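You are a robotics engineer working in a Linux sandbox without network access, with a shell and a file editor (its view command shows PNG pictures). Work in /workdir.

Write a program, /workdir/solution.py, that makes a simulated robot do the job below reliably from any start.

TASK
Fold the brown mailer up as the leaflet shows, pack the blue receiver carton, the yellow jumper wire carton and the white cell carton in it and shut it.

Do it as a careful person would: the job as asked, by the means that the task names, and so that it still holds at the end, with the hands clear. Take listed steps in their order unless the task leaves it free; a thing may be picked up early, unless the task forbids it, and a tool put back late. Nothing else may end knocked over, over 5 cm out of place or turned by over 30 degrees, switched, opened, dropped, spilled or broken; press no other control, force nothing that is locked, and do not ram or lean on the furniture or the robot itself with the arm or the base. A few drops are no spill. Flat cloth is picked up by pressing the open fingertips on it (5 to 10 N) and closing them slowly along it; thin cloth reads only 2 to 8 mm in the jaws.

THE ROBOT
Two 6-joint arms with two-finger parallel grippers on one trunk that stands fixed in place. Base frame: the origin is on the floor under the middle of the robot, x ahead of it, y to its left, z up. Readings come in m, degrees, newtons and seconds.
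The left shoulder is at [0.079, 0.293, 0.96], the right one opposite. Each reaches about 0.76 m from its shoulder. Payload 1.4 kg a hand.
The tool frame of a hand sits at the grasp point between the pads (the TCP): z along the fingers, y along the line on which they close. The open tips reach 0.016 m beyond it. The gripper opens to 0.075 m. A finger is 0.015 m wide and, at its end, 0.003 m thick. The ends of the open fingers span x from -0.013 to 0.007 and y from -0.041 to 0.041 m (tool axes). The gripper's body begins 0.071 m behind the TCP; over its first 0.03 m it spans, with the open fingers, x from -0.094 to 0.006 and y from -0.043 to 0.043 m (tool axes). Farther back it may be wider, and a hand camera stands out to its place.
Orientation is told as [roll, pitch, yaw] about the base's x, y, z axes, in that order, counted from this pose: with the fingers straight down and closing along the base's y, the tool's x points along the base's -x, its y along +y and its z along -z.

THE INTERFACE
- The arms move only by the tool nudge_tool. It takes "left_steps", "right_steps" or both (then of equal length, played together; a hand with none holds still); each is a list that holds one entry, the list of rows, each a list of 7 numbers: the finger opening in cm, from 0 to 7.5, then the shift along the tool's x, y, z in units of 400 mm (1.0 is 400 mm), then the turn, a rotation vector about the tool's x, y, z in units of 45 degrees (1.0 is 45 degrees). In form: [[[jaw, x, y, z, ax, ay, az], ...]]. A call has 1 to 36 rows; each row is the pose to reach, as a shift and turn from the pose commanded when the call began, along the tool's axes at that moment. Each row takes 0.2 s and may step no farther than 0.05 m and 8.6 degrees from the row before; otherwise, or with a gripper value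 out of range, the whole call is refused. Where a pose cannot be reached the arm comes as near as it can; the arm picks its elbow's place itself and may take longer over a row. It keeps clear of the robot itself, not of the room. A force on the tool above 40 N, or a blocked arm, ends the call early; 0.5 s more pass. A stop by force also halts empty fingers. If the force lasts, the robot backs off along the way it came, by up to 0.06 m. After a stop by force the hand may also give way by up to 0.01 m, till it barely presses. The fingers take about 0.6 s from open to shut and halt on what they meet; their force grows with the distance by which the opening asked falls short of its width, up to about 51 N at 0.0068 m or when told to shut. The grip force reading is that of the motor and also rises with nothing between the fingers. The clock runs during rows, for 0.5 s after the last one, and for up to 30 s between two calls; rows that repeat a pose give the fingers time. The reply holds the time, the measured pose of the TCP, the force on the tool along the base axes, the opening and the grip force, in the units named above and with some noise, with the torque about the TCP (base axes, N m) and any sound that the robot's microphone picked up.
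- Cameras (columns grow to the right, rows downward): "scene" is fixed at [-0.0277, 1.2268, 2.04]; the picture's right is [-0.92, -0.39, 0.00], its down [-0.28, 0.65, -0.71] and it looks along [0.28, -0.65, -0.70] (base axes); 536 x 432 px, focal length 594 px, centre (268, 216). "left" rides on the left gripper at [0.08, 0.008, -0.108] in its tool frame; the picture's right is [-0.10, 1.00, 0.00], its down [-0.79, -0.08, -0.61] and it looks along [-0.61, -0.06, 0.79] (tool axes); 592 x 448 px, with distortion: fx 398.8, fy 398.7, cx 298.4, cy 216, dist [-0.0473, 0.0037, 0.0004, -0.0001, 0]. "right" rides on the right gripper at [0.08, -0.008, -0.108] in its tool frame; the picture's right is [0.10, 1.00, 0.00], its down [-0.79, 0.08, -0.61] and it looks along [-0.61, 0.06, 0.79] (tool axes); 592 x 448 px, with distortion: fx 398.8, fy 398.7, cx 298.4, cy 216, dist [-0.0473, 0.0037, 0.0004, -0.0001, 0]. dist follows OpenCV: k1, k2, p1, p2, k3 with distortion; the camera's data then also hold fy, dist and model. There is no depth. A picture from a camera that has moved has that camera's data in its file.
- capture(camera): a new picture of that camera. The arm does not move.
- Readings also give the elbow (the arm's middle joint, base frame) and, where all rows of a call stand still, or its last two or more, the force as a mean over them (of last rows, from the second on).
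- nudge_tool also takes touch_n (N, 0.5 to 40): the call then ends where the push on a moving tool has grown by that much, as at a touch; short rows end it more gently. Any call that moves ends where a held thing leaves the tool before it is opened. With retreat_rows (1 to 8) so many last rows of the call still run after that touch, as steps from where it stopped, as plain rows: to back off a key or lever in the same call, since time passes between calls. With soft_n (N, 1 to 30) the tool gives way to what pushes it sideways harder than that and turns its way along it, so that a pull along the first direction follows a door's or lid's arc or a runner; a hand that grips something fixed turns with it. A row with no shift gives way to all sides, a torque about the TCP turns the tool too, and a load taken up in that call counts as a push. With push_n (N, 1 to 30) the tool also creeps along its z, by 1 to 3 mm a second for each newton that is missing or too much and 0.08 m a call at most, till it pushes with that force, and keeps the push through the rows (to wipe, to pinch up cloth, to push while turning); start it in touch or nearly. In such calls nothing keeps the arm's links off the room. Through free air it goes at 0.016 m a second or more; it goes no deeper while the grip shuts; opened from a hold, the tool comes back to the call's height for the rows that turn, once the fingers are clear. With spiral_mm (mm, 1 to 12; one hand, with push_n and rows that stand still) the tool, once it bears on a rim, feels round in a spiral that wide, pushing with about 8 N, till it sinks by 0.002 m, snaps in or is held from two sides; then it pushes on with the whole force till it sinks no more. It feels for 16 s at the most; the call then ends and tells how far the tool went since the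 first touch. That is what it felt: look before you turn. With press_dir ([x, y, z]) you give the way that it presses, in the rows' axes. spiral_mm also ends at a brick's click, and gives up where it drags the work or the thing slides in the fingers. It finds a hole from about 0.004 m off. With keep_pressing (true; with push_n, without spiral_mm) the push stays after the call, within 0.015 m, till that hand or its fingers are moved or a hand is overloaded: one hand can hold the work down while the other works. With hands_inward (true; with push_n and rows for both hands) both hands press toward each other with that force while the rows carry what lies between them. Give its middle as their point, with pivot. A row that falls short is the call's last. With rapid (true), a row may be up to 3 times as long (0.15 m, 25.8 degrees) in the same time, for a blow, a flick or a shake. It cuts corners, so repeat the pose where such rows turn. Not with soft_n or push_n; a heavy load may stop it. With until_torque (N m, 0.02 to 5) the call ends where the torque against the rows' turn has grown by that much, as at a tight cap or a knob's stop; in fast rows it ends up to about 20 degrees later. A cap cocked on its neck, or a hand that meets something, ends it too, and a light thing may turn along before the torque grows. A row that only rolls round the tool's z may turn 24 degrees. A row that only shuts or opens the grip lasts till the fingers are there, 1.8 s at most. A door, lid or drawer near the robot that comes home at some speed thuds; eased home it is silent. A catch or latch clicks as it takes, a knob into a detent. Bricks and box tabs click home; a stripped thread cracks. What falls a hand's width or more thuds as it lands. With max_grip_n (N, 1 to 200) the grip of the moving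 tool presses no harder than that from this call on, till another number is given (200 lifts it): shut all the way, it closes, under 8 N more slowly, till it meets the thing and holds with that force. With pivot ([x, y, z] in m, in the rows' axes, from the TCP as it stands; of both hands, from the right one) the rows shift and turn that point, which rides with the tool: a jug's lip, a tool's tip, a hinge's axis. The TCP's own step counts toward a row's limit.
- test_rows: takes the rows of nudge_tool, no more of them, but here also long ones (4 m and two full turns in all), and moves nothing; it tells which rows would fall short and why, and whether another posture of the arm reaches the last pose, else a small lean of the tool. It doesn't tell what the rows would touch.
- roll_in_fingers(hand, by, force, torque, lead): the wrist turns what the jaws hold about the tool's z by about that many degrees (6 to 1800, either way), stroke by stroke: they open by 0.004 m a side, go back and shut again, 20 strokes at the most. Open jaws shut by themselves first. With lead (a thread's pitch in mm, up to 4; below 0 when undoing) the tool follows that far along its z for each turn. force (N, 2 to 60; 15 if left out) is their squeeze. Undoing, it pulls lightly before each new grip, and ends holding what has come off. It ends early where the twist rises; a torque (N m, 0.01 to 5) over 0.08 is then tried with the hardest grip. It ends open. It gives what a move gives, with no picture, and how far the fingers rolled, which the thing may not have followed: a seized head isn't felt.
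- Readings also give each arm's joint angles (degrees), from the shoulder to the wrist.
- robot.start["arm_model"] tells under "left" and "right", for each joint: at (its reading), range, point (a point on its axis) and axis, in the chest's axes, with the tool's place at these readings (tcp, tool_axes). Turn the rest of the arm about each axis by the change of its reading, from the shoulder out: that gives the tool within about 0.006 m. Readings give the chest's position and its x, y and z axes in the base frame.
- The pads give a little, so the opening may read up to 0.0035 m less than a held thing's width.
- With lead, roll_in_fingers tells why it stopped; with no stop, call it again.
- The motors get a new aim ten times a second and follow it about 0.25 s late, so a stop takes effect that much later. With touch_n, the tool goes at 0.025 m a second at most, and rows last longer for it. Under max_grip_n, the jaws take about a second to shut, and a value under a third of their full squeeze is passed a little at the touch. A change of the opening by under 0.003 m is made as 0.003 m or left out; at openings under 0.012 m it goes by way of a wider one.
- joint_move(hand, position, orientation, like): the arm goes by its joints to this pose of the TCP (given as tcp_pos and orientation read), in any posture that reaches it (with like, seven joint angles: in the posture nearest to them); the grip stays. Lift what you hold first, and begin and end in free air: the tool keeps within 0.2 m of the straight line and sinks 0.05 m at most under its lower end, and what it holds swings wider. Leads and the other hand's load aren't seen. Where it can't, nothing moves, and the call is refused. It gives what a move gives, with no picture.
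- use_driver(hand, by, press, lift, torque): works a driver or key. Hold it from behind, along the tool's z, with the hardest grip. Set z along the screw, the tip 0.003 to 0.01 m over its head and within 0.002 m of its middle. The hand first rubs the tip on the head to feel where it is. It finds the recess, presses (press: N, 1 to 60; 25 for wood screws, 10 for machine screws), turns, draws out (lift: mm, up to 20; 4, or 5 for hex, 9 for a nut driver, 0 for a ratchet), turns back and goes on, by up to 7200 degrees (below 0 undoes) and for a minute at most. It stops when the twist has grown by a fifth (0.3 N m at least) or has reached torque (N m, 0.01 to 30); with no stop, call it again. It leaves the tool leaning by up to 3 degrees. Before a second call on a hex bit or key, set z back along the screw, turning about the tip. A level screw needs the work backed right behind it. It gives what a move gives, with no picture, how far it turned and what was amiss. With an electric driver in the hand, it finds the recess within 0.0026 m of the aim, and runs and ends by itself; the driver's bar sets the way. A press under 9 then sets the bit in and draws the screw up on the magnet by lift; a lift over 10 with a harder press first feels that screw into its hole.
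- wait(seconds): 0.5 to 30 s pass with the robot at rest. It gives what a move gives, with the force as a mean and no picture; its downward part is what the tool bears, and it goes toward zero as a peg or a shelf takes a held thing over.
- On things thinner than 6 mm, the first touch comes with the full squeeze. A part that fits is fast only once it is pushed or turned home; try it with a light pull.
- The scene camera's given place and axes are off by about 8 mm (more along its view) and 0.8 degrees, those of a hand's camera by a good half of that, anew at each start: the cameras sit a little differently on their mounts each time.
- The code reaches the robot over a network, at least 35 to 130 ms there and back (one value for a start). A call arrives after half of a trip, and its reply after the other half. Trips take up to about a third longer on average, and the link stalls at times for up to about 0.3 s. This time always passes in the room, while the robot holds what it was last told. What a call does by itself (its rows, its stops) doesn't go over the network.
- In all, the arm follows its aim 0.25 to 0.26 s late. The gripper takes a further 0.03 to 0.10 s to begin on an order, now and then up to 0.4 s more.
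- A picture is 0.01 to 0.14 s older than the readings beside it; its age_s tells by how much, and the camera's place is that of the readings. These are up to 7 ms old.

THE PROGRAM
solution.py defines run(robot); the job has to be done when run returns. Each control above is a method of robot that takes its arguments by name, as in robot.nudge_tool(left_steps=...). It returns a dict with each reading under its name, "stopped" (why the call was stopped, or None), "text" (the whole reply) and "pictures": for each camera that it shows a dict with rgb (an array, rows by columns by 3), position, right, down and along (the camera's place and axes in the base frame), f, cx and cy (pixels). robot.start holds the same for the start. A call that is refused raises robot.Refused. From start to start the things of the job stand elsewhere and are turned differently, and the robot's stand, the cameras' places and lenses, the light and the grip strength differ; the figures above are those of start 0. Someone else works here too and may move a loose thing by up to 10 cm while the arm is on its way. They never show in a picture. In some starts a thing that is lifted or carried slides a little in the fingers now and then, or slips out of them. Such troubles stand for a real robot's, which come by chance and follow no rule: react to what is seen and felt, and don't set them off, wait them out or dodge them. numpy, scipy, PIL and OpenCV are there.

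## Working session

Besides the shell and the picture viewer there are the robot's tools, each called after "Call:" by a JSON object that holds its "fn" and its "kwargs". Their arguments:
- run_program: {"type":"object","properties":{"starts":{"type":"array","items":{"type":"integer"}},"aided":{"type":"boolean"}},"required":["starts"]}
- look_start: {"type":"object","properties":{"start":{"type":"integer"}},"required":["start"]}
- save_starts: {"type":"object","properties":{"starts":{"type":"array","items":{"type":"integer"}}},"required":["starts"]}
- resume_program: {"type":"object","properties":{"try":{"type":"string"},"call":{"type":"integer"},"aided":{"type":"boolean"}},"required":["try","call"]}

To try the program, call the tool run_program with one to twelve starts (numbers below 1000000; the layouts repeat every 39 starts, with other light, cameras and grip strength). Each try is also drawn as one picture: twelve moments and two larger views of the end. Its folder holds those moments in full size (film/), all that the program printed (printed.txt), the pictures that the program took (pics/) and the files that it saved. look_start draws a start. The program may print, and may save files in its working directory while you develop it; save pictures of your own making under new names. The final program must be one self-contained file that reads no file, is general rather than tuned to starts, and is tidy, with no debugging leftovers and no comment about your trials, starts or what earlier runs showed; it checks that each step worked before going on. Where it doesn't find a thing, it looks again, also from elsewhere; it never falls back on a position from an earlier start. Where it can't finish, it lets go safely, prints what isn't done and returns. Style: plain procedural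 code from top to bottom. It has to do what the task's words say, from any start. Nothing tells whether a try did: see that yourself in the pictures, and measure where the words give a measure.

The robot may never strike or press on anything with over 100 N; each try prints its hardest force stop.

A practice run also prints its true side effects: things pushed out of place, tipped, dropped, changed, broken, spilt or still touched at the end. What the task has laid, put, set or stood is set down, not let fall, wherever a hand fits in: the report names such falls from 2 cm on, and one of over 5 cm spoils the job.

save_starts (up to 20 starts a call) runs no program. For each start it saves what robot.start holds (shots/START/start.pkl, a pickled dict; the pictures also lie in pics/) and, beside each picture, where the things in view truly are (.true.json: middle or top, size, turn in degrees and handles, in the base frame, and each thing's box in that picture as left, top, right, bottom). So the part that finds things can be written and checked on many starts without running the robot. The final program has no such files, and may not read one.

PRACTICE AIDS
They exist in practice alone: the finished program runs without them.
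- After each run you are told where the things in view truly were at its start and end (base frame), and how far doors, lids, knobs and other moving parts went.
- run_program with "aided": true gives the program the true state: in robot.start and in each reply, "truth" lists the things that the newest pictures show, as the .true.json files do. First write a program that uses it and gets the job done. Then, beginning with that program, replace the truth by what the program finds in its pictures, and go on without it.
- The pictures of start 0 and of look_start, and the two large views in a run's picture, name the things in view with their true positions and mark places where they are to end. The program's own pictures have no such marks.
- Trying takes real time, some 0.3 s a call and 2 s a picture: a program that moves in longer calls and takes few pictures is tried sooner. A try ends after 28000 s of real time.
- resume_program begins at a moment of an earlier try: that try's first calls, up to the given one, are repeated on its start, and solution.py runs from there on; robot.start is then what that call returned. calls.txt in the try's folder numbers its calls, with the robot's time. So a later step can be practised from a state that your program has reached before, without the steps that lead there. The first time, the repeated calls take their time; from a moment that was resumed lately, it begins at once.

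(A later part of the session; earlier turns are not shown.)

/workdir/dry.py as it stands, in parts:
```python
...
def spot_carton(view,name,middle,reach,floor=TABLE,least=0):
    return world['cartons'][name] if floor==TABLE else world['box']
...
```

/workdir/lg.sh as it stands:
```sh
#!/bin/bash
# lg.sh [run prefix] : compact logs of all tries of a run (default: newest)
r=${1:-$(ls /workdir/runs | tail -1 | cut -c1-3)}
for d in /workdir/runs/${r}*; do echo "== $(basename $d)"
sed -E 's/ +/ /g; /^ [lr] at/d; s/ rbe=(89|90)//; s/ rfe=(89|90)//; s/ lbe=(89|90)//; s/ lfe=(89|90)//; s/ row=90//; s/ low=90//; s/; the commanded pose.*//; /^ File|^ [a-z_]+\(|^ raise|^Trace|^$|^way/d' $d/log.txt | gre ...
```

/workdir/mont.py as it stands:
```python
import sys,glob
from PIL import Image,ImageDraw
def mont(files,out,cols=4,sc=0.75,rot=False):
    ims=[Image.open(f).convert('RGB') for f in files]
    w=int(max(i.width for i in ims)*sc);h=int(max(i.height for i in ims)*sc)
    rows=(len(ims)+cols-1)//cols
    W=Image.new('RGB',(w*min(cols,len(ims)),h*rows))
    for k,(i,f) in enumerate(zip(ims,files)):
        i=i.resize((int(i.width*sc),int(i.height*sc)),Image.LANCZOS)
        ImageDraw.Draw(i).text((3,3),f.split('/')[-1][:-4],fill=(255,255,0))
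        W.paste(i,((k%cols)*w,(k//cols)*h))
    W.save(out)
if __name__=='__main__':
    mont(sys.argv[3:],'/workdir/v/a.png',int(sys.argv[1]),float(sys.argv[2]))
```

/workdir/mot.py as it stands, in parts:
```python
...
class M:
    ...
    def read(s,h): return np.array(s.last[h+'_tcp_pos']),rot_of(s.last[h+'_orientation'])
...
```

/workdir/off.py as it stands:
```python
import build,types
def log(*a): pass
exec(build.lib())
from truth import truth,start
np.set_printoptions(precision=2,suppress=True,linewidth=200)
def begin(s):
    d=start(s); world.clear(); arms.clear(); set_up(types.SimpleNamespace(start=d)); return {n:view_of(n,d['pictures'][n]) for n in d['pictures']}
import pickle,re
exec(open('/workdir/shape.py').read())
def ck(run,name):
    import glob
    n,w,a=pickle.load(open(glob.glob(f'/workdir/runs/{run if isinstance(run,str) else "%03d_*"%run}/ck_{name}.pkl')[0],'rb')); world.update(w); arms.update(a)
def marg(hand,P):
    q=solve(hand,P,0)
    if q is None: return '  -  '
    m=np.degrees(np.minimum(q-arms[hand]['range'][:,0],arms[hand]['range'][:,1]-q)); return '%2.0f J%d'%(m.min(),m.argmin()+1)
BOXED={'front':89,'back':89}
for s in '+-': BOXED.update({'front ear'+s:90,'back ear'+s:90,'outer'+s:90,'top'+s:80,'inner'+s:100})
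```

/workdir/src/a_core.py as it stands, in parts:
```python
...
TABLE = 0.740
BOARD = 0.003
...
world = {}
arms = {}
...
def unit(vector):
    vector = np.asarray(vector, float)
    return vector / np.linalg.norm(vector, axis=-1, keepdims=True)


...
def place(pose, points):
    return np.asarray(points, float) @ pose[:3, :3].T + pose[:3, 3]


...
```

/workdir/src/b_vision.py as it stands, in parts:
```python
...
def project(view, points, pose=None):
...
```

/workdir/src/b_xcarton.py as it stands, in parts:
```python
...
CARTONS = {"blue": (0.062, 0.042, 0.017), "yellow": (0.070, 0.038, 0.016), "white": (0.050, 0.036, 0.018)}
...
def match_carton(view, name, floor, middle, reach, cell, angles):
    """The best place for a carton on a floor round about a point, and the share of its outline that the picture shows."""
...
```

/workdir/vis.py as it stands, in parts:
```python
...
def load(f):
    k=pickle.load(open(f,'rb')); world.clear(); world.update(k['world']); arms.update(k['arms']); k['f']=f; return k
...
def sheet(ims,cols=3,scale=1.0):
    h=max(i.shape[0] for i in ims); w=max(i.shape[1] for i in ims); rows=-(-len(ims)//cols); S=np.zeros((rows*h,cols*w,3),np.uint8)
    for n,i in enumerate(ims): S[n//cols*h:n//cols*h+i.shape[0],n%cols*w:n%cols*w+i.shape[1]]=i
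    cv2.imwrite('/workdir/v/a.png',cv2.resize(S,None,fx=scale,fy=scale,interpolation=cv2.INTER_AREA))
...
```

```bash
cd /workdir && for s in 12 37; do G='search|calibrated|absolute|fit|look|carton|HINDERED|AGAIN|Unfinished|Error|NOT FOUND|!|^ (blue|white|yellow)' W=120 ./lg.sh 093_start$s | sed -z 's/ fit \([0-9.]*\)\nlook/q\1/g; s/ carton \([a-z]*\) \([0-9.]*\)\ncarton [a-z]*/\1 \2/g' | sed 's/ moved.*//; s/\[ /[/g'; done
```

```text
== 093_start12
search 0.7139044404029846
calibrated 9 0.9434307767138767 3.464335139285643 [0.4621 0.0809 -1.1522]
absolute [5.9 -0.1] -0.1
 carton blue 0.38
 carton white 0.42
blue 0.62 [0.474 -0.206 0.74 ] err [-2.7 -2.9] 0.1
 carton yellow 0.49
 carton white 0.43
yellow 0.8 [0.629 -0.146 0.74 ] err [-0.5 -3.2] 0.1
white 0.83 [0.743 -0.041 0.74 ] err [-5.2 -5.4] 1.1
q0.99 r err [0.3 1.9] 0.5
q0.98 r err [-0.5 2.5] 0.6
calibrated 16 1.1160530292553896 3.640506416085719 [0.4292 0.1345 -0.0542]
absolute [3.3 1.5] 0.01
q0.86 l back=87/87 err [0. -0.6] -0.6
q0.96 r front=80/81 back=72/73 err [-0.5 -0. ] 0.4
q0.9 l err [0.2 -3.2] 0.0
q0.91 r err [-0.7 1.4] 0.2
q0.95 r back ear+=96/97 back=67/67 err [0.1 1.3] 0.5
q0.93 r front ear+=87/90 back ear+=97/97 back=67/67 err [1.4 0.7] 0.2
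q0.93 r back=87/87 err [-0. 1.8] 0.3
q0.96 r outer+=42/40 err [0.4 1.3] 0.4
 ! 270 stopped in row 3 (right hand): the held thing left the tool
 ! 283 heard: click, click
q0.89 r inner+=96/99 top+=84/80 outer+=90/90 err [2.4 -0.5] 0.3
q0.92 l err [0.3 1.4] 0.4
q0.95 l back ear-=91/89 back=89/88 err [-0.6 -0. ] 0.3
q0.94 l front ear-=86/88 back ear-=87/89 back=89/89 err [0.3 0.4] 0.2
q0.95 l outer-=42/39 err [0.7 -0.6] -0.2
 ! 399 heard: click, click
q0.97 l inner-=96/91 top-=84/89 outer-=90/90 err [2.9 -1.2] -0.3
q0.96 l err [4.1 -0.7] 0.1
blue 0.6 [0.467 -0.205 0.74 ] err [-7.6 -3.4] -0.0
blue 0.84 [0.432 0.095 0.743] err [3.5 -2.7] -0.0
 blue [10. 26.] -178 0.751 0 age 0
yellow 0.64 [0.624 -0.141 0.74 ] err [-3. -0.5] -0.0
yellow 0.64 [0.431 0.039 0.743] err [5.5 -2.2] -0.0
 blue [10. 26.] -178 0.751 0 age 0
 yellow [7. -30.] 0 0.751 0 age 0
q0.98 l err [-0.2 -0.1] 0.1
white 0.89 [0.5 -0.147 0.74 ] err [-5. -4.6] -0.0
q0.98 l err [4.1 -1. ] -0.1
white 0.9 [0.493 -0.147 0.74 ] err [-2.6 -4.5] -0.0
white 0.79 [0.491 -0.144 0.74 ] err [-4.5 -1.5] -0.0
white 0.76 [0.441 0.073 0.743] err [9.3 -2. ] -0.0
 blue [15. 37.] -179 0.751 0 age 0
 yellow [6. -30.] -1 0.751 0 age 0
 white [5. -2.] -179 0.764 31 age 0
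 blue [16. 44.] 176 0.751 0 age 0
 yellow [9. -20.] -5 0.751 0 age 0
 white [6. 8.] 176 0.763 62 age 0
q0.98 l err [3.3 -6.4] -0.3
q0.98 r err [0.6 2. ] 0.7
q0.96 r wing+=98/98 lid=-0/-2 err [2.1 1.4] 0.7
q0.96 l err [1.6 -0.2] -0.0
q0.96 l err [2.6 -1.2] -0.3
q0.95 l wing-=91/92 lid=-1/-1 err [1.3 -2.6] -0.6
q0.97 l err [1. -2.2] -0.8
q0.98 r err [5. 0.3] -0.0
q0.98 r tuck=47/47 lid=3/2 err [1.1 0.9] 0.2
q0.98 l err [1.5 -0.6] -0.4
q0.95 l lid=96/92 tuck=83/88 err [3. -1.6] -0.2
== 093_start37
search 0.6485458016395569
calibrated 8 0.8006847270558899 3.401171896752223 [0.5409 0.1561 0.6375]
absolute [2.9 1.3] 0.22
 carton blue 0.43
yellow 0.83 [0.356 -0.089 0.74 ] err [-6.4 -3.7] -0.2
 carton white 0.43
 carton blue 0.38
white 0.88 [0.563 -0.074 0.74 ] err [-8.8 -7.1] -0.2
blue 0.75 [0.422 -0.191 0.74 ] err [-9.7 -6.4] 0.8
yellow 0.8 [0.537 -0.144 0.74 ] err [-5.9 -5.3] -0.2
white 0.88 [0.656 -0.099 0.74 ] err [-3.5 -4.6] -1.2
q0.99 r err [1.3 -1.4] -0.4
q0.98 r err [1.3 -1. ] -0.3
q0.98 r err [-1.6 0.4] -0.1
calibrated 16 0.9701626769416619 2.7020208821241507 [0.4326 0.1263 0.0355]
absolute [2.1 0.3] 0.17
q0.83 l back=86/87 err [0.8 -1.5] -0.3
q0.96 r front=80/80 back=72/72 err [-0.7 0.7] 0.2
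q0.99 l err [2.8 0.9] 0.6
q0.94 r err [-0. 2.] 0.3
q0.92 r back ear+=89/94 back=64/66 err [-0.2 2.7] 0.6
q0.92 r front ear+=87/89 back ear+=91/94 back=65/66 err [2. 1.5] 0.2
q0.92 r back=85/87 err [0.2 1.9] 0.8
q0.95 r outer+=40/40 err [0.7 1.4] 0.6
 ! 301 stopped in row 3 (right hand): the held thing left the tool
 ! 306 stopped in row 3 (right hand): the held thing left the tool
 ! 320 heard: click, click
q0.87 r inner+=96/100 top+=84/80 outer+=90/90 err [0.2 -0.8] 0.1
q0.89 l err [1.9 0.4] 0.4
q0.9 l back ear-=93/90 back=89/88 err [1.4 -0.7] 0.1
q0.91 l front ear-=89/90 back ear-=93/90 back=89/89 err [3. 0.6] 0.3
q0.91 l outer-=41/40 err [1.7 0. ] 0.3
 ! 423 stopped in row 3 (left hand): the held thing left the tool
 ! 438 heard: click, click
q0.93 l inner-=96/92 top-=84/87 outer-=90/90 err [2.8 0.2] 0.0
q0.9 l err [4.2 0.4] 0.4
blue 0.57 [0.42 -0.187 0.74 ] err [-11.1 -2. ] 0.8
blue 0.85 [0.432 0.092 0.743] err [1.7 -3.1] 0.8
 blue [13. 27.] 180 0.751 0 age 0
yellow 0.62 [0.533 -0.14 0.74 ] err [-8.8 -1.1] 0.8
yellow 0.8 [0.43 0.037 0.743] err [2. -3.1] 0.8
 blue [13. 27.] 180 0.751 0 age 0
 yellow [12. -28.] 180 0.751 0 age 0
white 0.9 [0.495 -0.159 0.74 ] err [-6.2 -3.7] -0.2
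white 0.76 [0.494 -0.155 0.74 ] err [-6.4 0.8] -0.2
white 0.96 [0.426 0.065 0.743] err [0.1 -3.1] 0.8
 blue [17. 51.] 170 0.751 0 age 0
 yellow [15. -45.] -173 0.751 0 age 0
 white [9. 0.] 0 0.752 0 age 0
 blue [18. 51.] 170 0.751 0 age 0
 yellow [15. -45.] -173 0.751 0 age 0
 white [9. -1.] 0 0.752 0 age 0
q0.97 l err [2.4 -2.5] -0.6
q0.94 r err [-0.2 1.5] 0.2
q0.94 r wing+=93/94 lid=-1/-2 err [0.6 2. ] -0.1
q0.95 l err [2.4 2.1] -0.0
q0.9 l err [2.3 2.4] -0.2
q0.96 l wing-=92/92 lid=-1/-1 err [1.8 -1.2] -0.6
q0.98 l err [2. -1.5] -0.6
q0.97 r err [1.5 1.5] -0.3
q0.97 r tuck=48/47 lid=2/1 err [0.9 1.1] 0.3
q0.98 l err [2.8 -0.9] 0.0
q0.95 l lid=97/91 tuck=82/88 err [2.7 -1.9] 0.3
```

```bash
cd /workdir && grep -B1 "^down" runs/093_start{12,37}/log.txt | grep " at " | cut -c1-170; grep -hE "^    (blue|yellow|white)" runs/09[0-2]*/log.txt | awk '{printf "%s %s %s %s;",$1,$2,$3,$4} END{print ""}' | cut -c1-3000; r=runs/093_start12; python3 mont.py 3 0.75 $(ls $r/s*_down_r.png) $(ls $r/s*_carton_r.png | tail -6)
```

```text
runs/093_start12/log.txt-    r at [ 3.2 26.6 13.7] goal [ 5. 28. 10.] dq [-0.4  2.8  1.4 -1.3 -1.3 -0.6] F [-2.1, -0.8, 8.3]
runs/093_start12/log.txt-    r at [  0.6 -31.8  10.8] goal [  5. -28.  10.] dq [-0.4  2.7  0.9 -1.3  0.1  0.8] F [-1.3, 1.0, 7.4]
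runs/093_start12/log.txt-    r at [ 9.1  5.  27.8] goal [ 5.  0. 10.] dq [-0.5  3.9  2.2 -1.4 -0.2 -0.5] F [-2.0, 0.6, 11.4]
runs/093_start37/log.txt-    r at [ 3.4 25.4 13. ] goal [ 5. 28. 10.] dq [-0.3  2.6  1.5 -1.6  0.2  0.4] F [-1.3, -1.3, 7.7]
runs/093_start37/log.txt-    r at [  1.2 -30.4   9.1] goal [  5. -28.  10.] dq [-0.4  2.2  1.4 -1.4  0.5  0.7] F [-0.2, 1.5, 7.3]
runs/093_start37/log.txt-    r at [ 3.  -2.8 12.7] goal [ 5. -0. 10.] dq [-0.4  2.4  1.8 -2.  -0.   0.4] F [-0.8, 1.1, 8.8]
blue [-184. -164.] -176;yellow [ 18. -215.];white [-8. 28.] -179;blue [-184. -165.] -176;yellow [ 2. -28.];white [-8. 27.] -179;blue [-185. -165.] -176;yellow [ 3. -48.];white [-9. 52.] -178;blue [-6. -0.] -179;yellow [ 3. -49.];white [-9. 52.] -178;blue [-6. 28.] -179;yellow [ 199. -225.];white [ 319. -121.];blue [-6. 28.] -179;yellow [ -1. -29.];white [ 319. -121.];blue [-6. 31.] -179;yellow [ -2. -29.];white [ 319. -123.];blue [-3. 26.] 180;yellow [ 323. -232.];white [ 132. -202.];blue [-3. 25.] 180;yellow [ 325. -232.];white [ -0. -27.];blue [-1. 39.] 180;yellow [ 322. -237.];white [ 0. -43.];blue [-173. -183.] -20;yellow [ 64. -220.];white [-1. 29.] 0;blue [-173. -183.] -20;yellow [ -3. -27.];white [-1. 29.] 0;blue [-173. -184.] -20;yellow [ -1. -48.];white [ 2. 53.];blue [ 0. -0.];yellow [ -1. -51.];white [ 2. 53.];blue [ -72. -231.];yellow [-2. 27.] 1;white [ 213. -173.];blue [ -1. -30.];yellow [-2. 26.] 1;white [ 213. -173.];blue [ 2. -48.];yellow [-1. 49.] -3;white [ 213. -173.];blue [ 2. -49.];yellow [ 1. 49.];white [-3. -1.] -180;blue [ -64. -255.];yellow [-0. 28.] 180;white [ 244. -145.];blue [ -4. -28.];yellow [-0. 28.] 180;white [ 243. -146.];blue [ -3. -46.];yellow [ 2. 51.];white [ 243. -146.];blue [ -2. -48.];yellow [ 2. 51.];white [1. 1.] 0;blue [ -87. -299.];yellow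 [ 173. -296.];white [ 1. 26.];blue [ -86. -300.];yellow [ 3. -30.];white [ 1. 26.];blue [ -84. -305.];yellow [ 5. -56.];white [ 4. 43.];blue [ 4. -7.];yellow [ 5. -56.];white [ 4. 43.];blue [ 276. -126.];yellow [-0. 28.] 0;white [ 250. -231.];blue [ 275. -127.];yellow [ 0. 28.];white [ -2. -27.];blue [ 276. -125.];yellow [ 5. 53.];white [ 0. -46.];blue [ 276. -125.];yellow [-1. 29.] 0;white [ 250. -230.];blue [ 277. -124.];yellow [ 0. 29.];white [ 0. -29.];blue [ 276. -124.];yellow [ 2. 54.];white [ 2. -47.];blue [-5. 1.] -179;yellow [ 2. 54.];white [ 2. -48.];blue [-4. 1.] -179;yellow [ 2. 54.];white [ 3. -47.];
```

View /workdir/v/a.png

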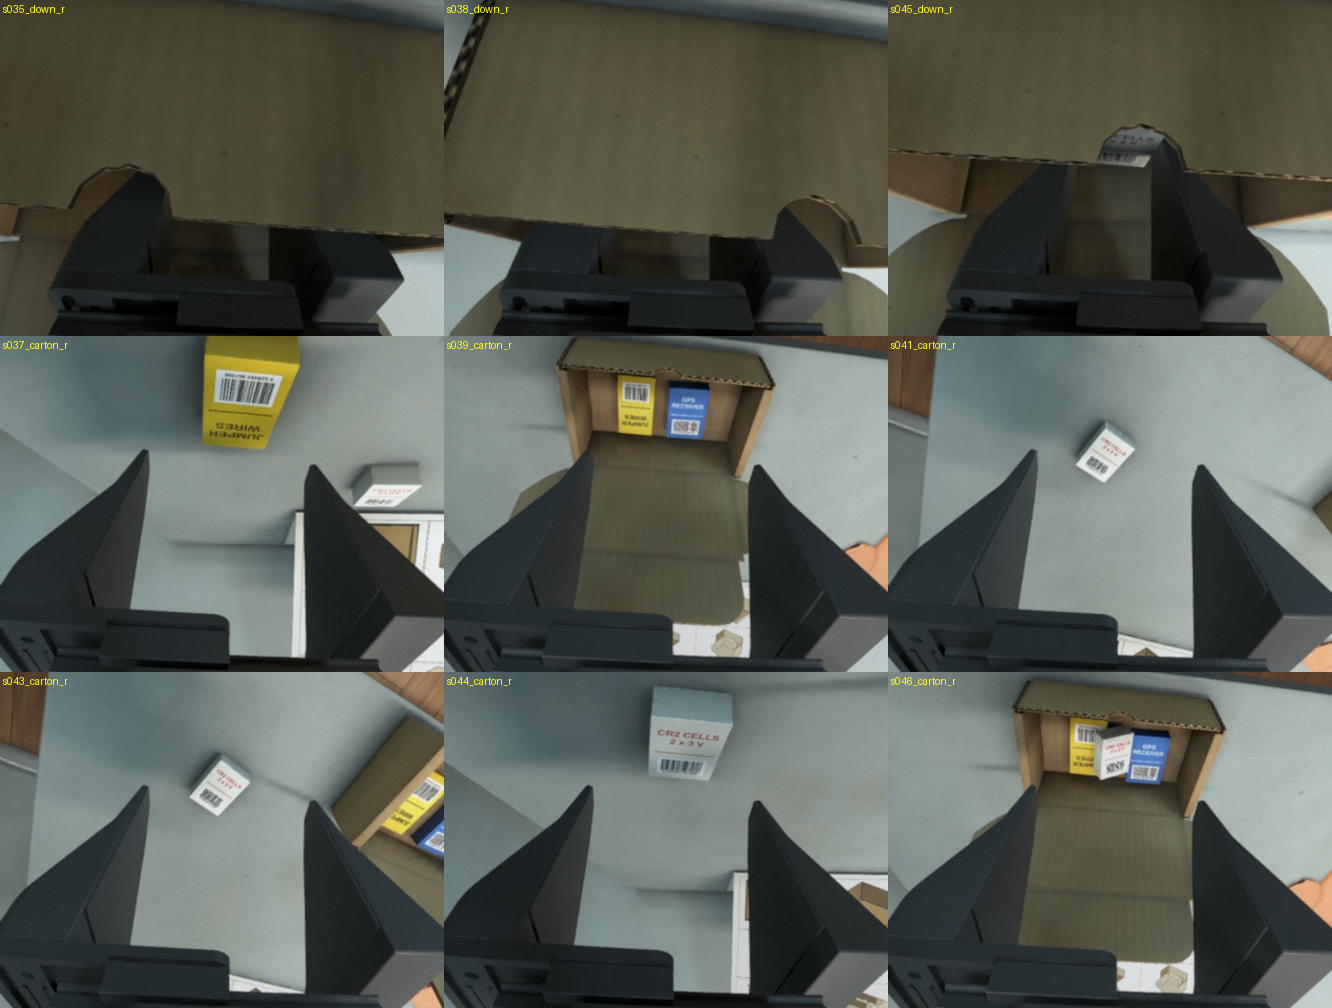

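```bash
cd /workdir && cat vis.py; cat > o13.py <<'E'
exec(open('vis.py').read())
import glob
for f in sorted(glob.glob('runs/093*/k*.pkl')):
    d=pickle.load(open(f,'rb'))
    if d['tag']!='carton': continue
    world.update(d['world']); arms.update(d['arms']); v=d['views'][0]
    for name in CARTONS:
        t=[t for k,t in d['truth'].items() if k.startswith(name) and t['n']==d['n']]
        if not t or t[0]['tilt']>3: continue
        t=t[0]; floor=TABLE+BOARD*(t['centre'][2]>0.7505)
        px=project(v,t['centre'])
        if not (30<px[0]<560 and 30<px[1]<260): continue
        p=spot_carton(v,name,np.array(t['centre'][:2]),0.025,floor,0.5)
        if p is None: continue
        ray=t['centre']-v['pose'][:3,3]; h=unit(ray*(1,1,0)); e=(p[:3,3]-t['centre'])*(1,1,0)*1000
        print(f[9:-4],name[0],np.round(t['centre'][:2],2),'px',px.round(),'tilt',round(np.degrees(np.arccos(-unit(ray)[2]))),'d',round(np.linalg.norm(ray),2),'abs',e[:2].round(1),'along %.1f'%(e@h),'q',np.degrees(v['q']).round(), 'n',len(world['views']))
E
python3 o13.py
```

```text
from off import *
import glob,time,sys
def log(*a): pass
def load(f):
    k=pickle.load(open(f,'rb')); world.clear(); world.update(k['world']); arms.update(k['arms']); k['f']=f; return k
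def looks(pat='090_*',tags=('look',)):
    for f in sorted(glob.glob(f'/workdir/runs/{pat}/k*.pkl')):
        k=load(f)
        if k['tag'] in tags: yield k
def draw(view,box,angles,col=(0,255,0),im=None):
    im=view['rgb'][:,:,::-1].copy() if im is None else im
    for u,v in project(view,visible_marks(view,stacked_poses(box,angles))[2]): cv2.circle(im,(int(round(u)),int(round(v))),1,col,-1)
    return im
def sheet(ims,cols=3,scale=1.0):
    h=max(i.shape[0] for i in ims); w=max(i.shape[1] for i in ims); rows=-(-len(ims)//cols); S=np.zeros((rows*h,cols*w,3),np.uint8)
    for n,i in enumerate(ims): S[n//cols*h:n//cols*h+i.shape[0],n%cols*w:n%cols*w+i.shape[1]]=i
    cv2.imwrite('/workdir/v/a.png',cv2.resize(S,None,fx=scale,fy=scale,interpolation=cv2.INTER_AREA))
def err(box,k):
    d=np.linalg.inv(k['box'])@box; return np.r_[d[:2,3]*1000,np.degrees(heading(d))]
import off
def refresh(k):
    for v in k['views']: v['free']=free_pixels(v)
def fake_take(k): off.take=lambda name: k['views'][name=='scene']Traceback (most recent call last):
  File "/workdir/o13.py", line 16, in <module>
    print(f[9:-4],name[0],np.round(t['centre'][:2],2),'px',px.round(),'tilt',round(np.degrees(np.arccos(-unit(ray)[2]))),'d',round(np.linalg.norm(ray),2),'abs',e[:2].round(1),'along %.1f'%(e@h),'q',np.degrees(v['q']).round(), 'n',len(world['views']))
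                                                                                                                                                                                                                                          ~~~~~^^^^^^^^^
KeyError: 'views'
```

```bash
cd /workdir && sed -i "s/, 'n',len(world\['views'\])/,'box',(d['box'][:2,3]*1000-np.array(d['truth']['brown mailer']['centre'][:2])*1000).round()/" o13.py && python3 o13.py
```

```text
start12/k002 b [ 0.47 -0.2 ] px [208.  54.] tilt 19 d 0.28 abs [ 2.5 -3.2] along 3.1 q [23. 40. 66. 71. 91.  2.] box [ 6. -1.]
start12/k003 y [ 0.62 -0.14] px [293. 103.] tilt 42 d 0.27 abs [ 4.9 -3.6] along 3.5 q [17. 44. 66. 46. 91.  1.] box [ 6. -1.]
start12/k003 w [ 0.74 -0.04] px [351. 226.] tilt 59 d 0.38 abs [ 0.5 -6. ] along -2.5 q [17. 44. 66. 46. 91.  1.] box [ 6. -1.]
start12/k034 b [ 0.47 -0.2 ] px [305.  93.] tilt 53 d 0.16 abs [-4.1 -1.9] along -4.5 q [ 12.  24. 123.  -2.  82. -11.] box [3. 1.]
start12/k034 y [ 0.62 -0.14] px [263. 226.] tilt 72 d 0.3 abs [-6.5 -1.7] along -6.6 q [ 12.  24. 123.  -2.  82. -11.] box [3. 1.]
start12/k036 b [0.42 0.1 ] px [324.  93.] tilt 31 d 0.34 abs [ 7. -1.] along 6.6 q [53. 48. 40. 82. 98. 54.] box [3. 1.]
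start12/k037 y [ 0.62 -0.14] px [319.  80.] tilt 51 d 0.15 abs [0.7 0.9] along 0.6 q [ 19.  58.  62.  28. 107.  29.] box [4. 2.]
start12/k037 w [ 0.74 -0.04] px [514. 203.] tilt 70 d 0.27 abs [-5.5 -3.4] along -6.4 q [ 19.  58.  62.  28. 107.  29.] box [4. 2.]
start12/k039 b [0.42 0.1 ] px [325.  95.] tilt 31 d 0.34 abs [ 6.5 -1.5] along 6.1 q [53. 47. 41. 82. 98. 55.] box [4. 1.]
start12/k039 y [0.42 0.04] px [257.  85.] tilt 30 d 0.34 abs [ 9. -1.] along 9.1 q [53. 47. 41. 82. 98. 55.] box [4. 1.]
start12/k041 w [ 0.5  -0.14] px [292. 158.] tilt 29 d 0.3 abs [-1.7 -3.2] along -2.8 q [20. 36. 73. 68. 90.  2.] box [3. 1.]
start12/k043 w [ 0.49 -0.14] px [296. 151.] tilt 28 d 0.29 abs [ 0.5 -2.6] along -0.7 q [21. 36. 74. 68. 90.  2.] box [3. 1.]
start12/k044 w [ 0.49 -0.14] px [321.  89.] tilt 53 d 0.16 abs [-1.   0.2] along -1.0 q [ 25.  32. 109.   9. 110.  35.] box [3. 1.]
start12/k046 b [0.44 0.11] px [345. 109.] tilt 33 d 0.35 abs [6.  1.5] along 6.2 q [53. 47. 41. 82. 98. 54.] box [3. 1.]
start12/k046 y [0.43 0.05] px [267.  92.] tilt 31 d 0.34 abs [-3.  13.5] along -4.0 q [53. 47. 41. 82. 98. 54.] box [3. 1.]
start29/k001 b [ 0.33 -0.18] px [235.  89.] tilt 13 d 0.29 abs [-0.8 -3.1] along -0.6 q [33. 30. 86. 78. 92.  3.] box [4. 2.]
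start29/k001 y [ 0.41 -0.1 ] px [258. 231.] tilt 30 d 0.32 abs [-3.2 -2.8] along -4.2 q [33. 30. 86. 78. 92.  3.] box [4. 2.]
start29/k002 y [ 0.41 -0.1 ] px [400.  38.] tilt 26 d 0.26 abs [ 1.8 -3.3] along -1.7 q [21. 33. 81. 59. 91.  4.] box [3. 2.]
start29/k002 w [ 0.53 -0.06] px [348. 189.] tilt 44 d 0.33 abs [-2.5 -2.6] along -3.6 q [21. 33. 81. 59. 91.  4.] box [3. 2.]
start29/k003 b [ 0.33 -0.18] px [428. 100.] tilt 21 d 0.3 abs [-1.3 -3.3] along -0.6 q [ 28.  40.  70.  80. 100. -51.] box [4. 2.]
start29/k003 y [ 0.42 -0.15] px [290. 147.] tilt 17 d 0.3 abs [-1.6 -1. ] along -1.1 q [ 28.  40.  70.  80. 100. -51.] box [4. 2.]
start29/k004 w [ 0.54 -0.15] px [294. 162.] tilt 39 d 0.3 abs [-2.  -1.7] along -2.5 q [17. 37. 76. 61. 91.  2.] box [3. 2.]
start37/k001 y [ 0.36 -0.09] px [303. 192.] tilt 25 d 0.31 abs [-2.3 -3.3] along -4.0 q [34. 24. 93. 68. 88. -1.] box [3. 1.]
start37/k002 w [ 0.57 -0.07] px [314. 228.] tilt 40 d 0.34 abs [-5.  -5.7] along -7.3 q [22. 42. 63. 70. 89. -2.] box [3. 1.]
start37/k003 w [ 0.57 -0.07] px [435.  65.] tilt 40 d 0.26 abs [ 0.5 -6.5] along -4.5 q [16. 46. 62. 47. 89. -2.] box [3. 1.]
start37/k004 b [ 0.43 -0.18] px [ 54. 235.] tilt 41 d 0.38 abs [-2. -1.] along -2.0 q [ 47.   8. 114.  64.  88.   0.] box [3. 1.]
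start37/k005 b [ 0.43 -0.18] px [295. 259.] tilt 34 d 0.34 abs [-5.6 -5.5] along -7.3 q [ 16.  15. 106.  65.  89.  -2.] box [3. 1.]
start37/k006 y [ 0.54 -0.14] px [293. 155.] tilt 30 d 0.3 abs [-2. -4.] along -3.4 q [18. 46. 56. 73. 89. -1.] box [3. 1.]
start37/k006 w [ 0.57 -0.07] px [357. 214.] tilt 39 d 0.34 abs [-4. -6.] along -6.9 q [18. 46. 56. 73. 89. -1.] box [3. 1.]
start37/k007 w [ 0.66 -0.1 ] px [291. 167.] tilt 50 d 0.3 abs [ 0.  -3.1] along -1.2 q [19. 45. 66. 45. 89. -2.] box [3. 1.]
start37/k039 b [ 0.43 -0.18] px [311. 117.] tilt 56 d 0.17 abs [-7.7 -1.7] along -7.7 q [ 22.  18. 133.  -4. 104.  22.] box [2. 0.]
start37/k041 b [0.43 0.1 ] px [314. 105.] tilt 32 d 0.35 abs [ 3.5 -2.5] along 3.0 q [53. 47. 41. 82. 97. 52.] box [2. 0.]
start37/k041 y [ 0.54 -0.14] px [ 75. 178.] tilt 50 d 0.47 abs [2.5 1.5] along 1.2 q [53. 47. 41. 82. 97. 52.] box [2. 0.]
start37/k042 y [ 0.54 -0.14] px [302. 103.] tilt 55 d 0.17 abs [-6.  -0.5] along -6.0 q [ 22.  38.  99.   9. 102.  20.] box [2. 0.]
start37/k042 w [ 0.66 -0.1 ] px [357. 211.] tilt 69 d 0.28 abs [-13.1  -1.5] along -13.1 q [ 22.  38.  99.   9. 102.  20.] box [2. 0.]
start37/k044 b [0.43 0.1 ] px [315. 100.] tilt 32 d 0.35 abs [ 3.5 -3. ] along 3.0 q [53. 47. 40. 82. 97. 52.] box [2. 0.]
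start37/k044 y [0.43 0.04] px [250.  93.] tilt 31 d 0.35 abs [ 4.5 -3. ] along 4.9 q [53. 47. 40. 82. 97. 52.] box [2. 0.]
start37/k045 w [ 0.5  -0.16] px [298. 146.] tilt 28 d 0.3 abs [-3.7 -3.3] along -4.7 q [17. 37. 72. 67. 89. -1.] box [2. 0.]
start37/k046 w [ 0.5  -0.16] px [310. 103.] tilt 55 d 0.17 abs [-3.7  1.6] along -4.0 q [ 25.  34. 105.  15. 114.  44.] box [2. 0.]
start37/k048 b [0.43 0.12] px [341. 109.] tilt 33 d 0.36 abs [ 3.6 -2.3] along 2.8 q [53. 46. 42. 81. 97. 52.] box [2. 0.]
start37/k048 y [0.43 0.02] px [230.  96.] tilt 32 d 0.36 abs [ 3.8 -3.1] along 4.4 q [53. 46. 42. 81. 97. 52.] box [2. 0.]
start37/k048 w [0.42 0.07] px [283.  96.] tilt 31 d 0.35 abs [ 2.5 -3. ] along 2.4 q [53. 46. 42. 81. 97. 52.] box [2. 0.]
start5/k002 y [ 0.59 -0.24] px [116. 167.] tilt 39 d 0.34 abs [ 0.4 -1.3] along 0.8 q [21. 47. 57. 76. 90. -1.] box [4. 1.]
start5/k002 w [ 0.49 -0.22] px [178.  70.] tilt 24 d 0.29 abs [ 1.8 -0.5] along 1.8 q [21. 47. 57. 76. 90. -1.] box [4. 1.]
```

```bash
cd /workdir && cat > o14.py <<'E'
exec(open('vis.py').read())
ims=[]
for f,name in (('12/k034','blue'),('12/k037','yellow'),('12/k044','white'),('37/k039','blue'),('37/k042','yellow'),('37/k046','white')):
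    d=load(f'runs/093_start{f}.pkl'); v=d['views'][0]
    t=[t for k,t in d['truth'].items() if k.startswith(name)][0]
    S=[]
    for dz in np.arange(-10,7,2):
        sc,p=match_carton(v,name,TABLE+dz/1000,np.array(t['centre'][:2]),0.016,0.0005,np.radians(t['yaw']+90+np.arange(-1,2.))); S.append(round(sc,2))
    print(f,S,t['size'])
    p=spot_carton(v,name,np.array(t['centre'][:2]),0.025,TABLE,0.5)
    l,w,h=CARTONS[name]; im=cv2.resize(v['rgb'][:,:,::-1],None,fx=2,fy=2,interpolation=cv2.INTER_CUBIC)
    for z in (0,h):
        c=project(v,place(p,[(l/2,w/2,z),(-l/2,w/2,z),(-l/2,-w/2,z),(l/2,-w/2,z)]))
        cv2.polylines(im,[((c*2+0.5)*16).astype(np.int32)],True,(0,0,255),1,shift=4)
    ims.append(im[:400,420:820])
sheet(ims)
E
python3 o14.py
```

```text
12/k034 [0.8, 0.83, 0.82, 0.75, 0.66, 0.6, 0.53, 0.43, 0.42] [0.042, 0.062, 0.017]
12/k037 [0.61, 0.64, 0.65, 0.65, 0.65, 0.64, 0.62, 0.59, 0.5] [0.038, 0.07, 0.016]
12/k044 [0.75, 0.81, 0.83, 0.84, 0.83, 0.78, 0.7, 0.52, 0.32] [0.036, 0.05, 0.018]
37/k039 [0.85, 0.86, 0.84, 0.78, 0.65, 0.56, 0.47, 0.42, 0.39] [0.042, 0.062, 0.017]
37/k042 [0.85, 0.87, 0.86, 0.82, 0.72, 0.61, 0.57, 0.49, 0.41] [0.038, 0.07, 0.016]
37/k046 [0.85, 0.88, 0.88, 0.87, 0.84, 0.77, 0.65, 0.32, 0.31] [0.036, 0.05, 0.018]
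```

View /workdir/v/a.png

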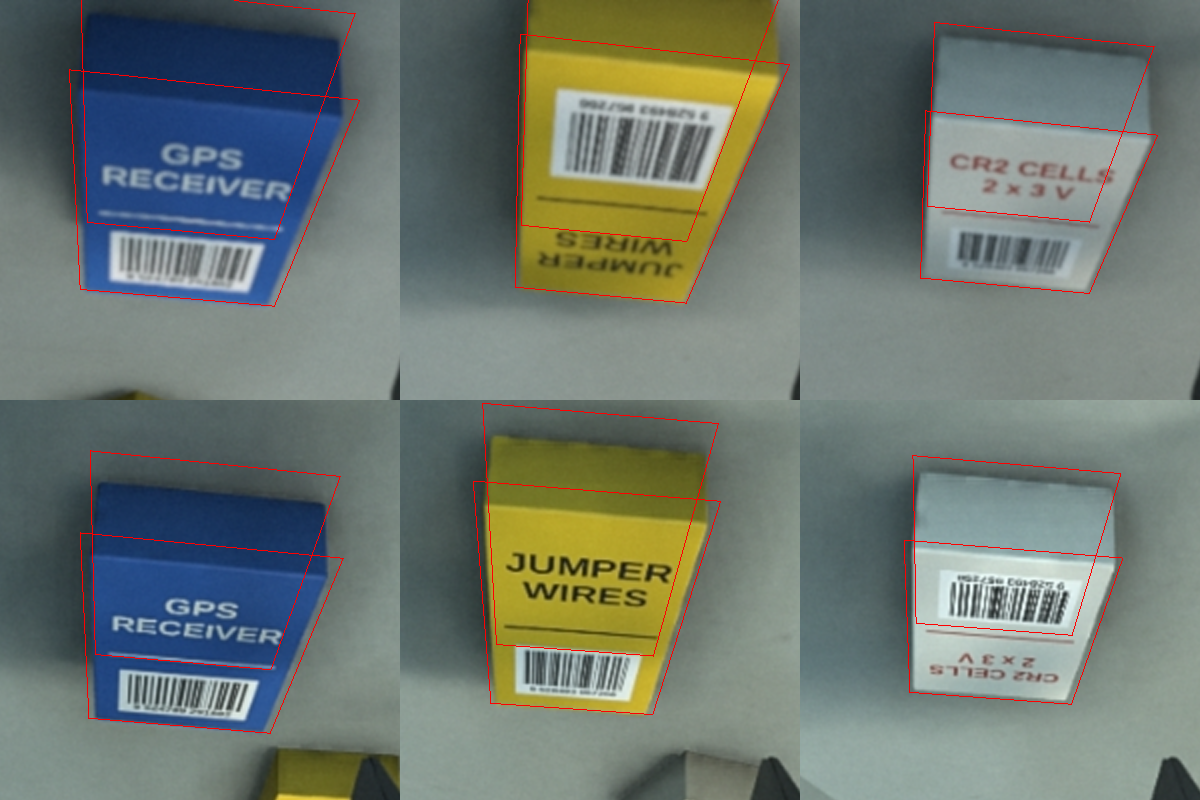

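```bash
cd /workdir && head -50 cal3.py; echo ------; cat cal4.py | head -60; echo -----; cat cal6.py | head -40; ls runs/*/ck_placed.pkl | wc -l
```

```text
from vis import *
rows=pickle.load(open('rows.pkl','rb')); D=pickle.load(open('cal.pkl','rb'))
def solve_(label,feat,use=('s','flat','carton'),bs=0.0005,show=False):
    names={}; A=[];b=[];tag=[]; pri={}
    for x in rows:
        c={}
        for i in range(6): c[(x['r'],x['h'],'o',i)]=(x['J'][:,i],0.03); c[(x['r'],x['h'],'m',i)]=(x['M'][:,i],0.006 if i<3 else 0.0007)
        if x['blank'] is not None:
            for i,(vec,s) in enumerate(((np.eye(6)[0],.005),(np.eye(6)[1],.005),(np.eye(6)[5],.02))): c[(x['r'],'b',x['blank'],i)]=(vec,s if x['blank']==0 else s/5)
        c.update(feat(x))
        for n,(v,s) in c.items(): names.setdefault(n,len(names)); pri[n]=s
        A.append(c); b.append(x['e']); tag.append(x['kind'])
    M=np.zeros((len(A),6,len(names)))
    for k,c in enumerate(A):
        for n,(v,s) in c.items(): M[k,:,names[n]]=rows[k].get('Pj',np.eye(6))@v
    b=np.array(b); W=1/np.r_[[0.001]*3,[0.005]*3]; tag=np.array(tag); u=np.isin(tag,use)
    sol=np.linalg.lstsq(np.vstack([(M[u]*W[:,None]).reshape(-1,len(names)),np.diag([1/pri[n] for n in names])]),np.r_[-(b[u]*W).ravel(),np.zeros(len(names))],rcond=None)[0]
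    R=(b+M@sol)*np.r_[[1000]*3,[57.3]*3]; s=np.isin(tag,('s','flat')); c=tag=='carton'; o=~s&~c
    print(f'{label:14s} flat',np.sqrt((R[s]**2).mean(0)),'3d',np.sqrt((R[o]**2).mean(0))[:3],'carton',R[c].mean(0)[:2],R[c].std(0)[:2])
    if show: print('    ',{n:round(float(sol[i]),4) for n,i in names.items() if isinstance(n,str)})
    return R,sol,names
def rot(ax,p,x): return np.r_[np.cross(ax,x['p']-p),ax]
if __name__=='__main__':
    solve_('base nocart',lambda x:{},('s','flat')); solve_('base',lambda x:{})
    solve_('gravity',lambda x:{f'g{i}{j}':(x['J'][:,i]*x['G'][i,j],0.3) for i in range(1,6) for j in range(3) if abs(x['G'][i,j])>0},show=True)
    solve_('gravity each',lambda x:{(x['r'],x['h'],'g',i):(x['J'][:,i]*x['G'][i].sum(),0.1) for i in range(1,6)})
    solve_('scale shared',lambda x:{f's{i}':(x['J'][:,i]*(x['q'][i]-1),0.05) for i in range(6)},show=True)
    solve_('scale each',lambda x:{(x['r'],x['h'],'s',i):(x['J'][:,i]*(x['q'][i]-1),0.05) for i in range(6)})
    solve_('shift shared',lambda x:{f'{x["h"][0]}{i}':(np.eye(6)[i],0.01) for i in range(3)},show=True)
    solve_('shift each',lambda x:{(x['r'],x['h'],'t',i):(np.eye(6)[i],0.005) for i in range(3)})
    solve_('tilt shared',lambda x:{f'{x["h"][0]}{i}':(rot(np.eye(3)[i],x['P'][0],x),0.02) for i in range(2)},show=True)
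    solve_('links shared',lambda x:{f'l{i}':(np.r_[unit(x['P'][i+1]-x['P'][i]),0,0,0],0.01) for i in range(1,5)},show=True)
    solve_('ray scale',lambda x:{'ray':(np.r_[x['p']-place(x['T'],(0.08,0,-0.124)),0,0,0]*(x['kind']!='carton'),0.03)},show=True)
    solve_('mount shared',lambda x:{f'm{i}':(x['M'][:,i]*(SIDE[x['h']] if i in(0,2,4) else 1),0.02) for i in range(6)},show=True)
    solve_('sag x',lambda x:{'sag':(rot(unit(np.cross(Z,x['T'][:3,3]-x['P'][0])),x['P'][0],x)*np.linalg.norm((x['T'][:3,3]-x['P'][0])[:2]),0.1)},show=True)
------
from vis import *
D=pickle.load(open('cal.pkl','rb')); R=pickle.load(open('o10.pkl','rb')); rows=[x for x in pickle.load(open('rows.pkl','rb')) if x['kind']!='carton']
s=open('cal2.py').read(); exec(s[s.index('def grav'):s.index('rows=[]')])
for r in R:
    idx=[i for i,run in enumerate(D) if run['d'].split('/')[-1]+'/' in r['f']]
    if idx and r['q']>0.7 and not r['inbox'] and r['age']<2 and r['vis']>0.9 and r['dist']<0.4 and np.abs(r['e']).max()<15:
        k=load(r['f']); Tc=k['cartons'][r['n']]; v=k['views'][0]; top=place(Tc,np.r_[r['e'][:2]/1000,0.017]); raw=np.linalg.inv(world['corr'])@Tc
        ray=v['pose'][:3,:3].T@(top-v['pose'][:3,3])
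        arms.update(D[idx[0]]['arms']); h='right'; a=arms[h]; q=v['q']+a['offset']; T=forward(h,q); C=T@a['mount']; ray=C[:3,:3]@ray; p=C[:3,3]+ray*(top[2]-C[2,3])/ray[2]
        Pj=np.zeros((6,6)); Pj[:3,:3]=np.eye(3)-np.outer(ray,Z)/ray[2]
        M=np.vstack([np.c_[np.cross(T[:3,:3].T,p-C[:3,3]).T,T[:3,:3]],np.c_[T[:3,:3],np.zeros((3,3))]]); P,L,_=chain(h,q)
        rows.append(dict(r=idx[0],h=h,e=np.r_[(p-raw[:3,3])[:2],0,0,0,0],J=twist(h,q,None,p),M=M,G=grav(h,q),kind='carton',blank=None,p=p,q=q,P=P,L=L,T=T,Pj=Pj))
pickle.dump(rows,open('rows.pkl','wb'))
-----
from vis import *
rows=pickle.load(open('rows.pkl','rb')); D=pickle.load(open('cal.pkl','rb'))
def rot(ax,p,x): return np.r_[np.cross(ax,x['p']-p),ax]
NOM={}
def nominal(r,h,v):
    key=(r,h,tuple(v))
    if key not in NOM:
        arms.update(D[r]['arms']); q=solve(h,tool((v[0],-SIDE[h]*v[1],v[2]),0,v[3]),-50); P,L,T=chain(h,q); NOM[key]=np.cross(L,place(T,-TIP)-P).T
    return NOM[key]
def solve_(label,feat=lambda x:{},use=('s','flat','carton'),nom=(0.34,0.33,0.81,3),ss=0.002,truth=True,fixed=None,show=True,verbose=False):
    names={}; A=[];b=[];tag=[]; pri={}
    for x in rows:
        c={}; off=D[x['r']]['arms'][x['h']]['offset']; Jn=np.vstack([nominal(x['r'],x['h'],nom),np.zeros((3,6))])*(nom[0]>0 and ss>0)
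        for i in range(6): c[(x['r'],x['h'],'o',i)]=(x['J'][:,i]-Jn[:,i],(0.013,0.013,0.015,0.035,0.035,0.035)[i]); c[(x['r'],x['h'],'m',i)]=(x['M'][:,i],0.004 if i<3 else 0.0005)
        for i in range(3): c[(x['r'],x['h'],'t',i)]=(np.eye(6)[i],max(ss,1e-6))
        if x['blank'] is not None:
            for i,(vec,s) in enumerate(((np.eye(6)[0],.005),(np.eye(6)[1],.005),(np.eye(6)[5],.02))): c[(x['r'],'b',x['blank'],i)]=(vec,(s if x['blank']==0 else s/5) if truth else 1)
        c.update(feat(x)); e=x['e']-x.get('Pj',np.eye(6))@x['J']@off
        for n in [n for n in c if isinstance(n,str) and fixed]: e=e+x.get('Pj',np.eye(6))@c.pop(n)[0]*fixed[n]
        for n,(v,s) in c.items(): names.setdefault(n,len(names)); pri[n]=s
        A.append(c); b.append(e); tag.append(x['kind'])
    M=np.zeros((len(A),6,len(names)))
    for k,c in enumerate(A):
        for n,(v,s) in c.items(): M[k,:,names[n]]=rows[k].get('Pj',np.eye(6))@v
    b=np.array(b); W=1/np.r_[[0.001]*3,[0.005]*3]; tag=np.array(tag); u=np.isin(tag,use) if use else np.ones(len(tag),bool)
    S=np.vstack([(M[u]*W[:,None]).reshape(-1,len(names)),np.diag([1/pri[n] for n in names])]); rhs=np.r_[-(b[u]*W).ravel(),np.zeros(len(names))]
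    sol=np.linalg.solve(S.T@S,S.T@rhs); cost=((S@sol-rhs)**2).sum()
    R=(b+M@sol)*np.r_[[1000]*3,[57.3]*3]; s=np.isin(tag,('s','flat')); c=tag=='carton'; o=~s&~c; rms=lambda m:np.sqrt((R[m]**2).mean(0))
    print(f'{label:14s} {cost:.0f} s',rms(tag=='s'),'flat',rms(tag=='flat')[:3],'3d',rms(o)[:3],'carton',R[c].mean(0)[:2],R[c].std(0)[:2])
    sh={n:round(float(sol[i]),4) for n,i in names.items() if isinstance(n,str)}
    if show and sh: print('    ',sh)
    if verbose:
      for h in HANDS:
        for kind,m in (('s',tag=='s'),('flat',tag=='flat'),('3d',o)):
            m=m&np.array([x['h']==h for x in rows]); print('   ',h,kind,R[m].mean(0),R[m].std(0))
    return sh,R,sol,names
cam=lambda x:place(x['T'],(0.08,0,-0.124))
grav=lambda x:{f'g{i}':(x['J'][:,i]*(x['G'][i]@(1,1,1.5)),0.3) for i in range(1,5)}
play=lambda x:{f'p{i}':(x['J'][:,i]*np.tanh(x['G'][i,2]/0.01),0.02) for i in (3,4)}
def bias(x):
19
```

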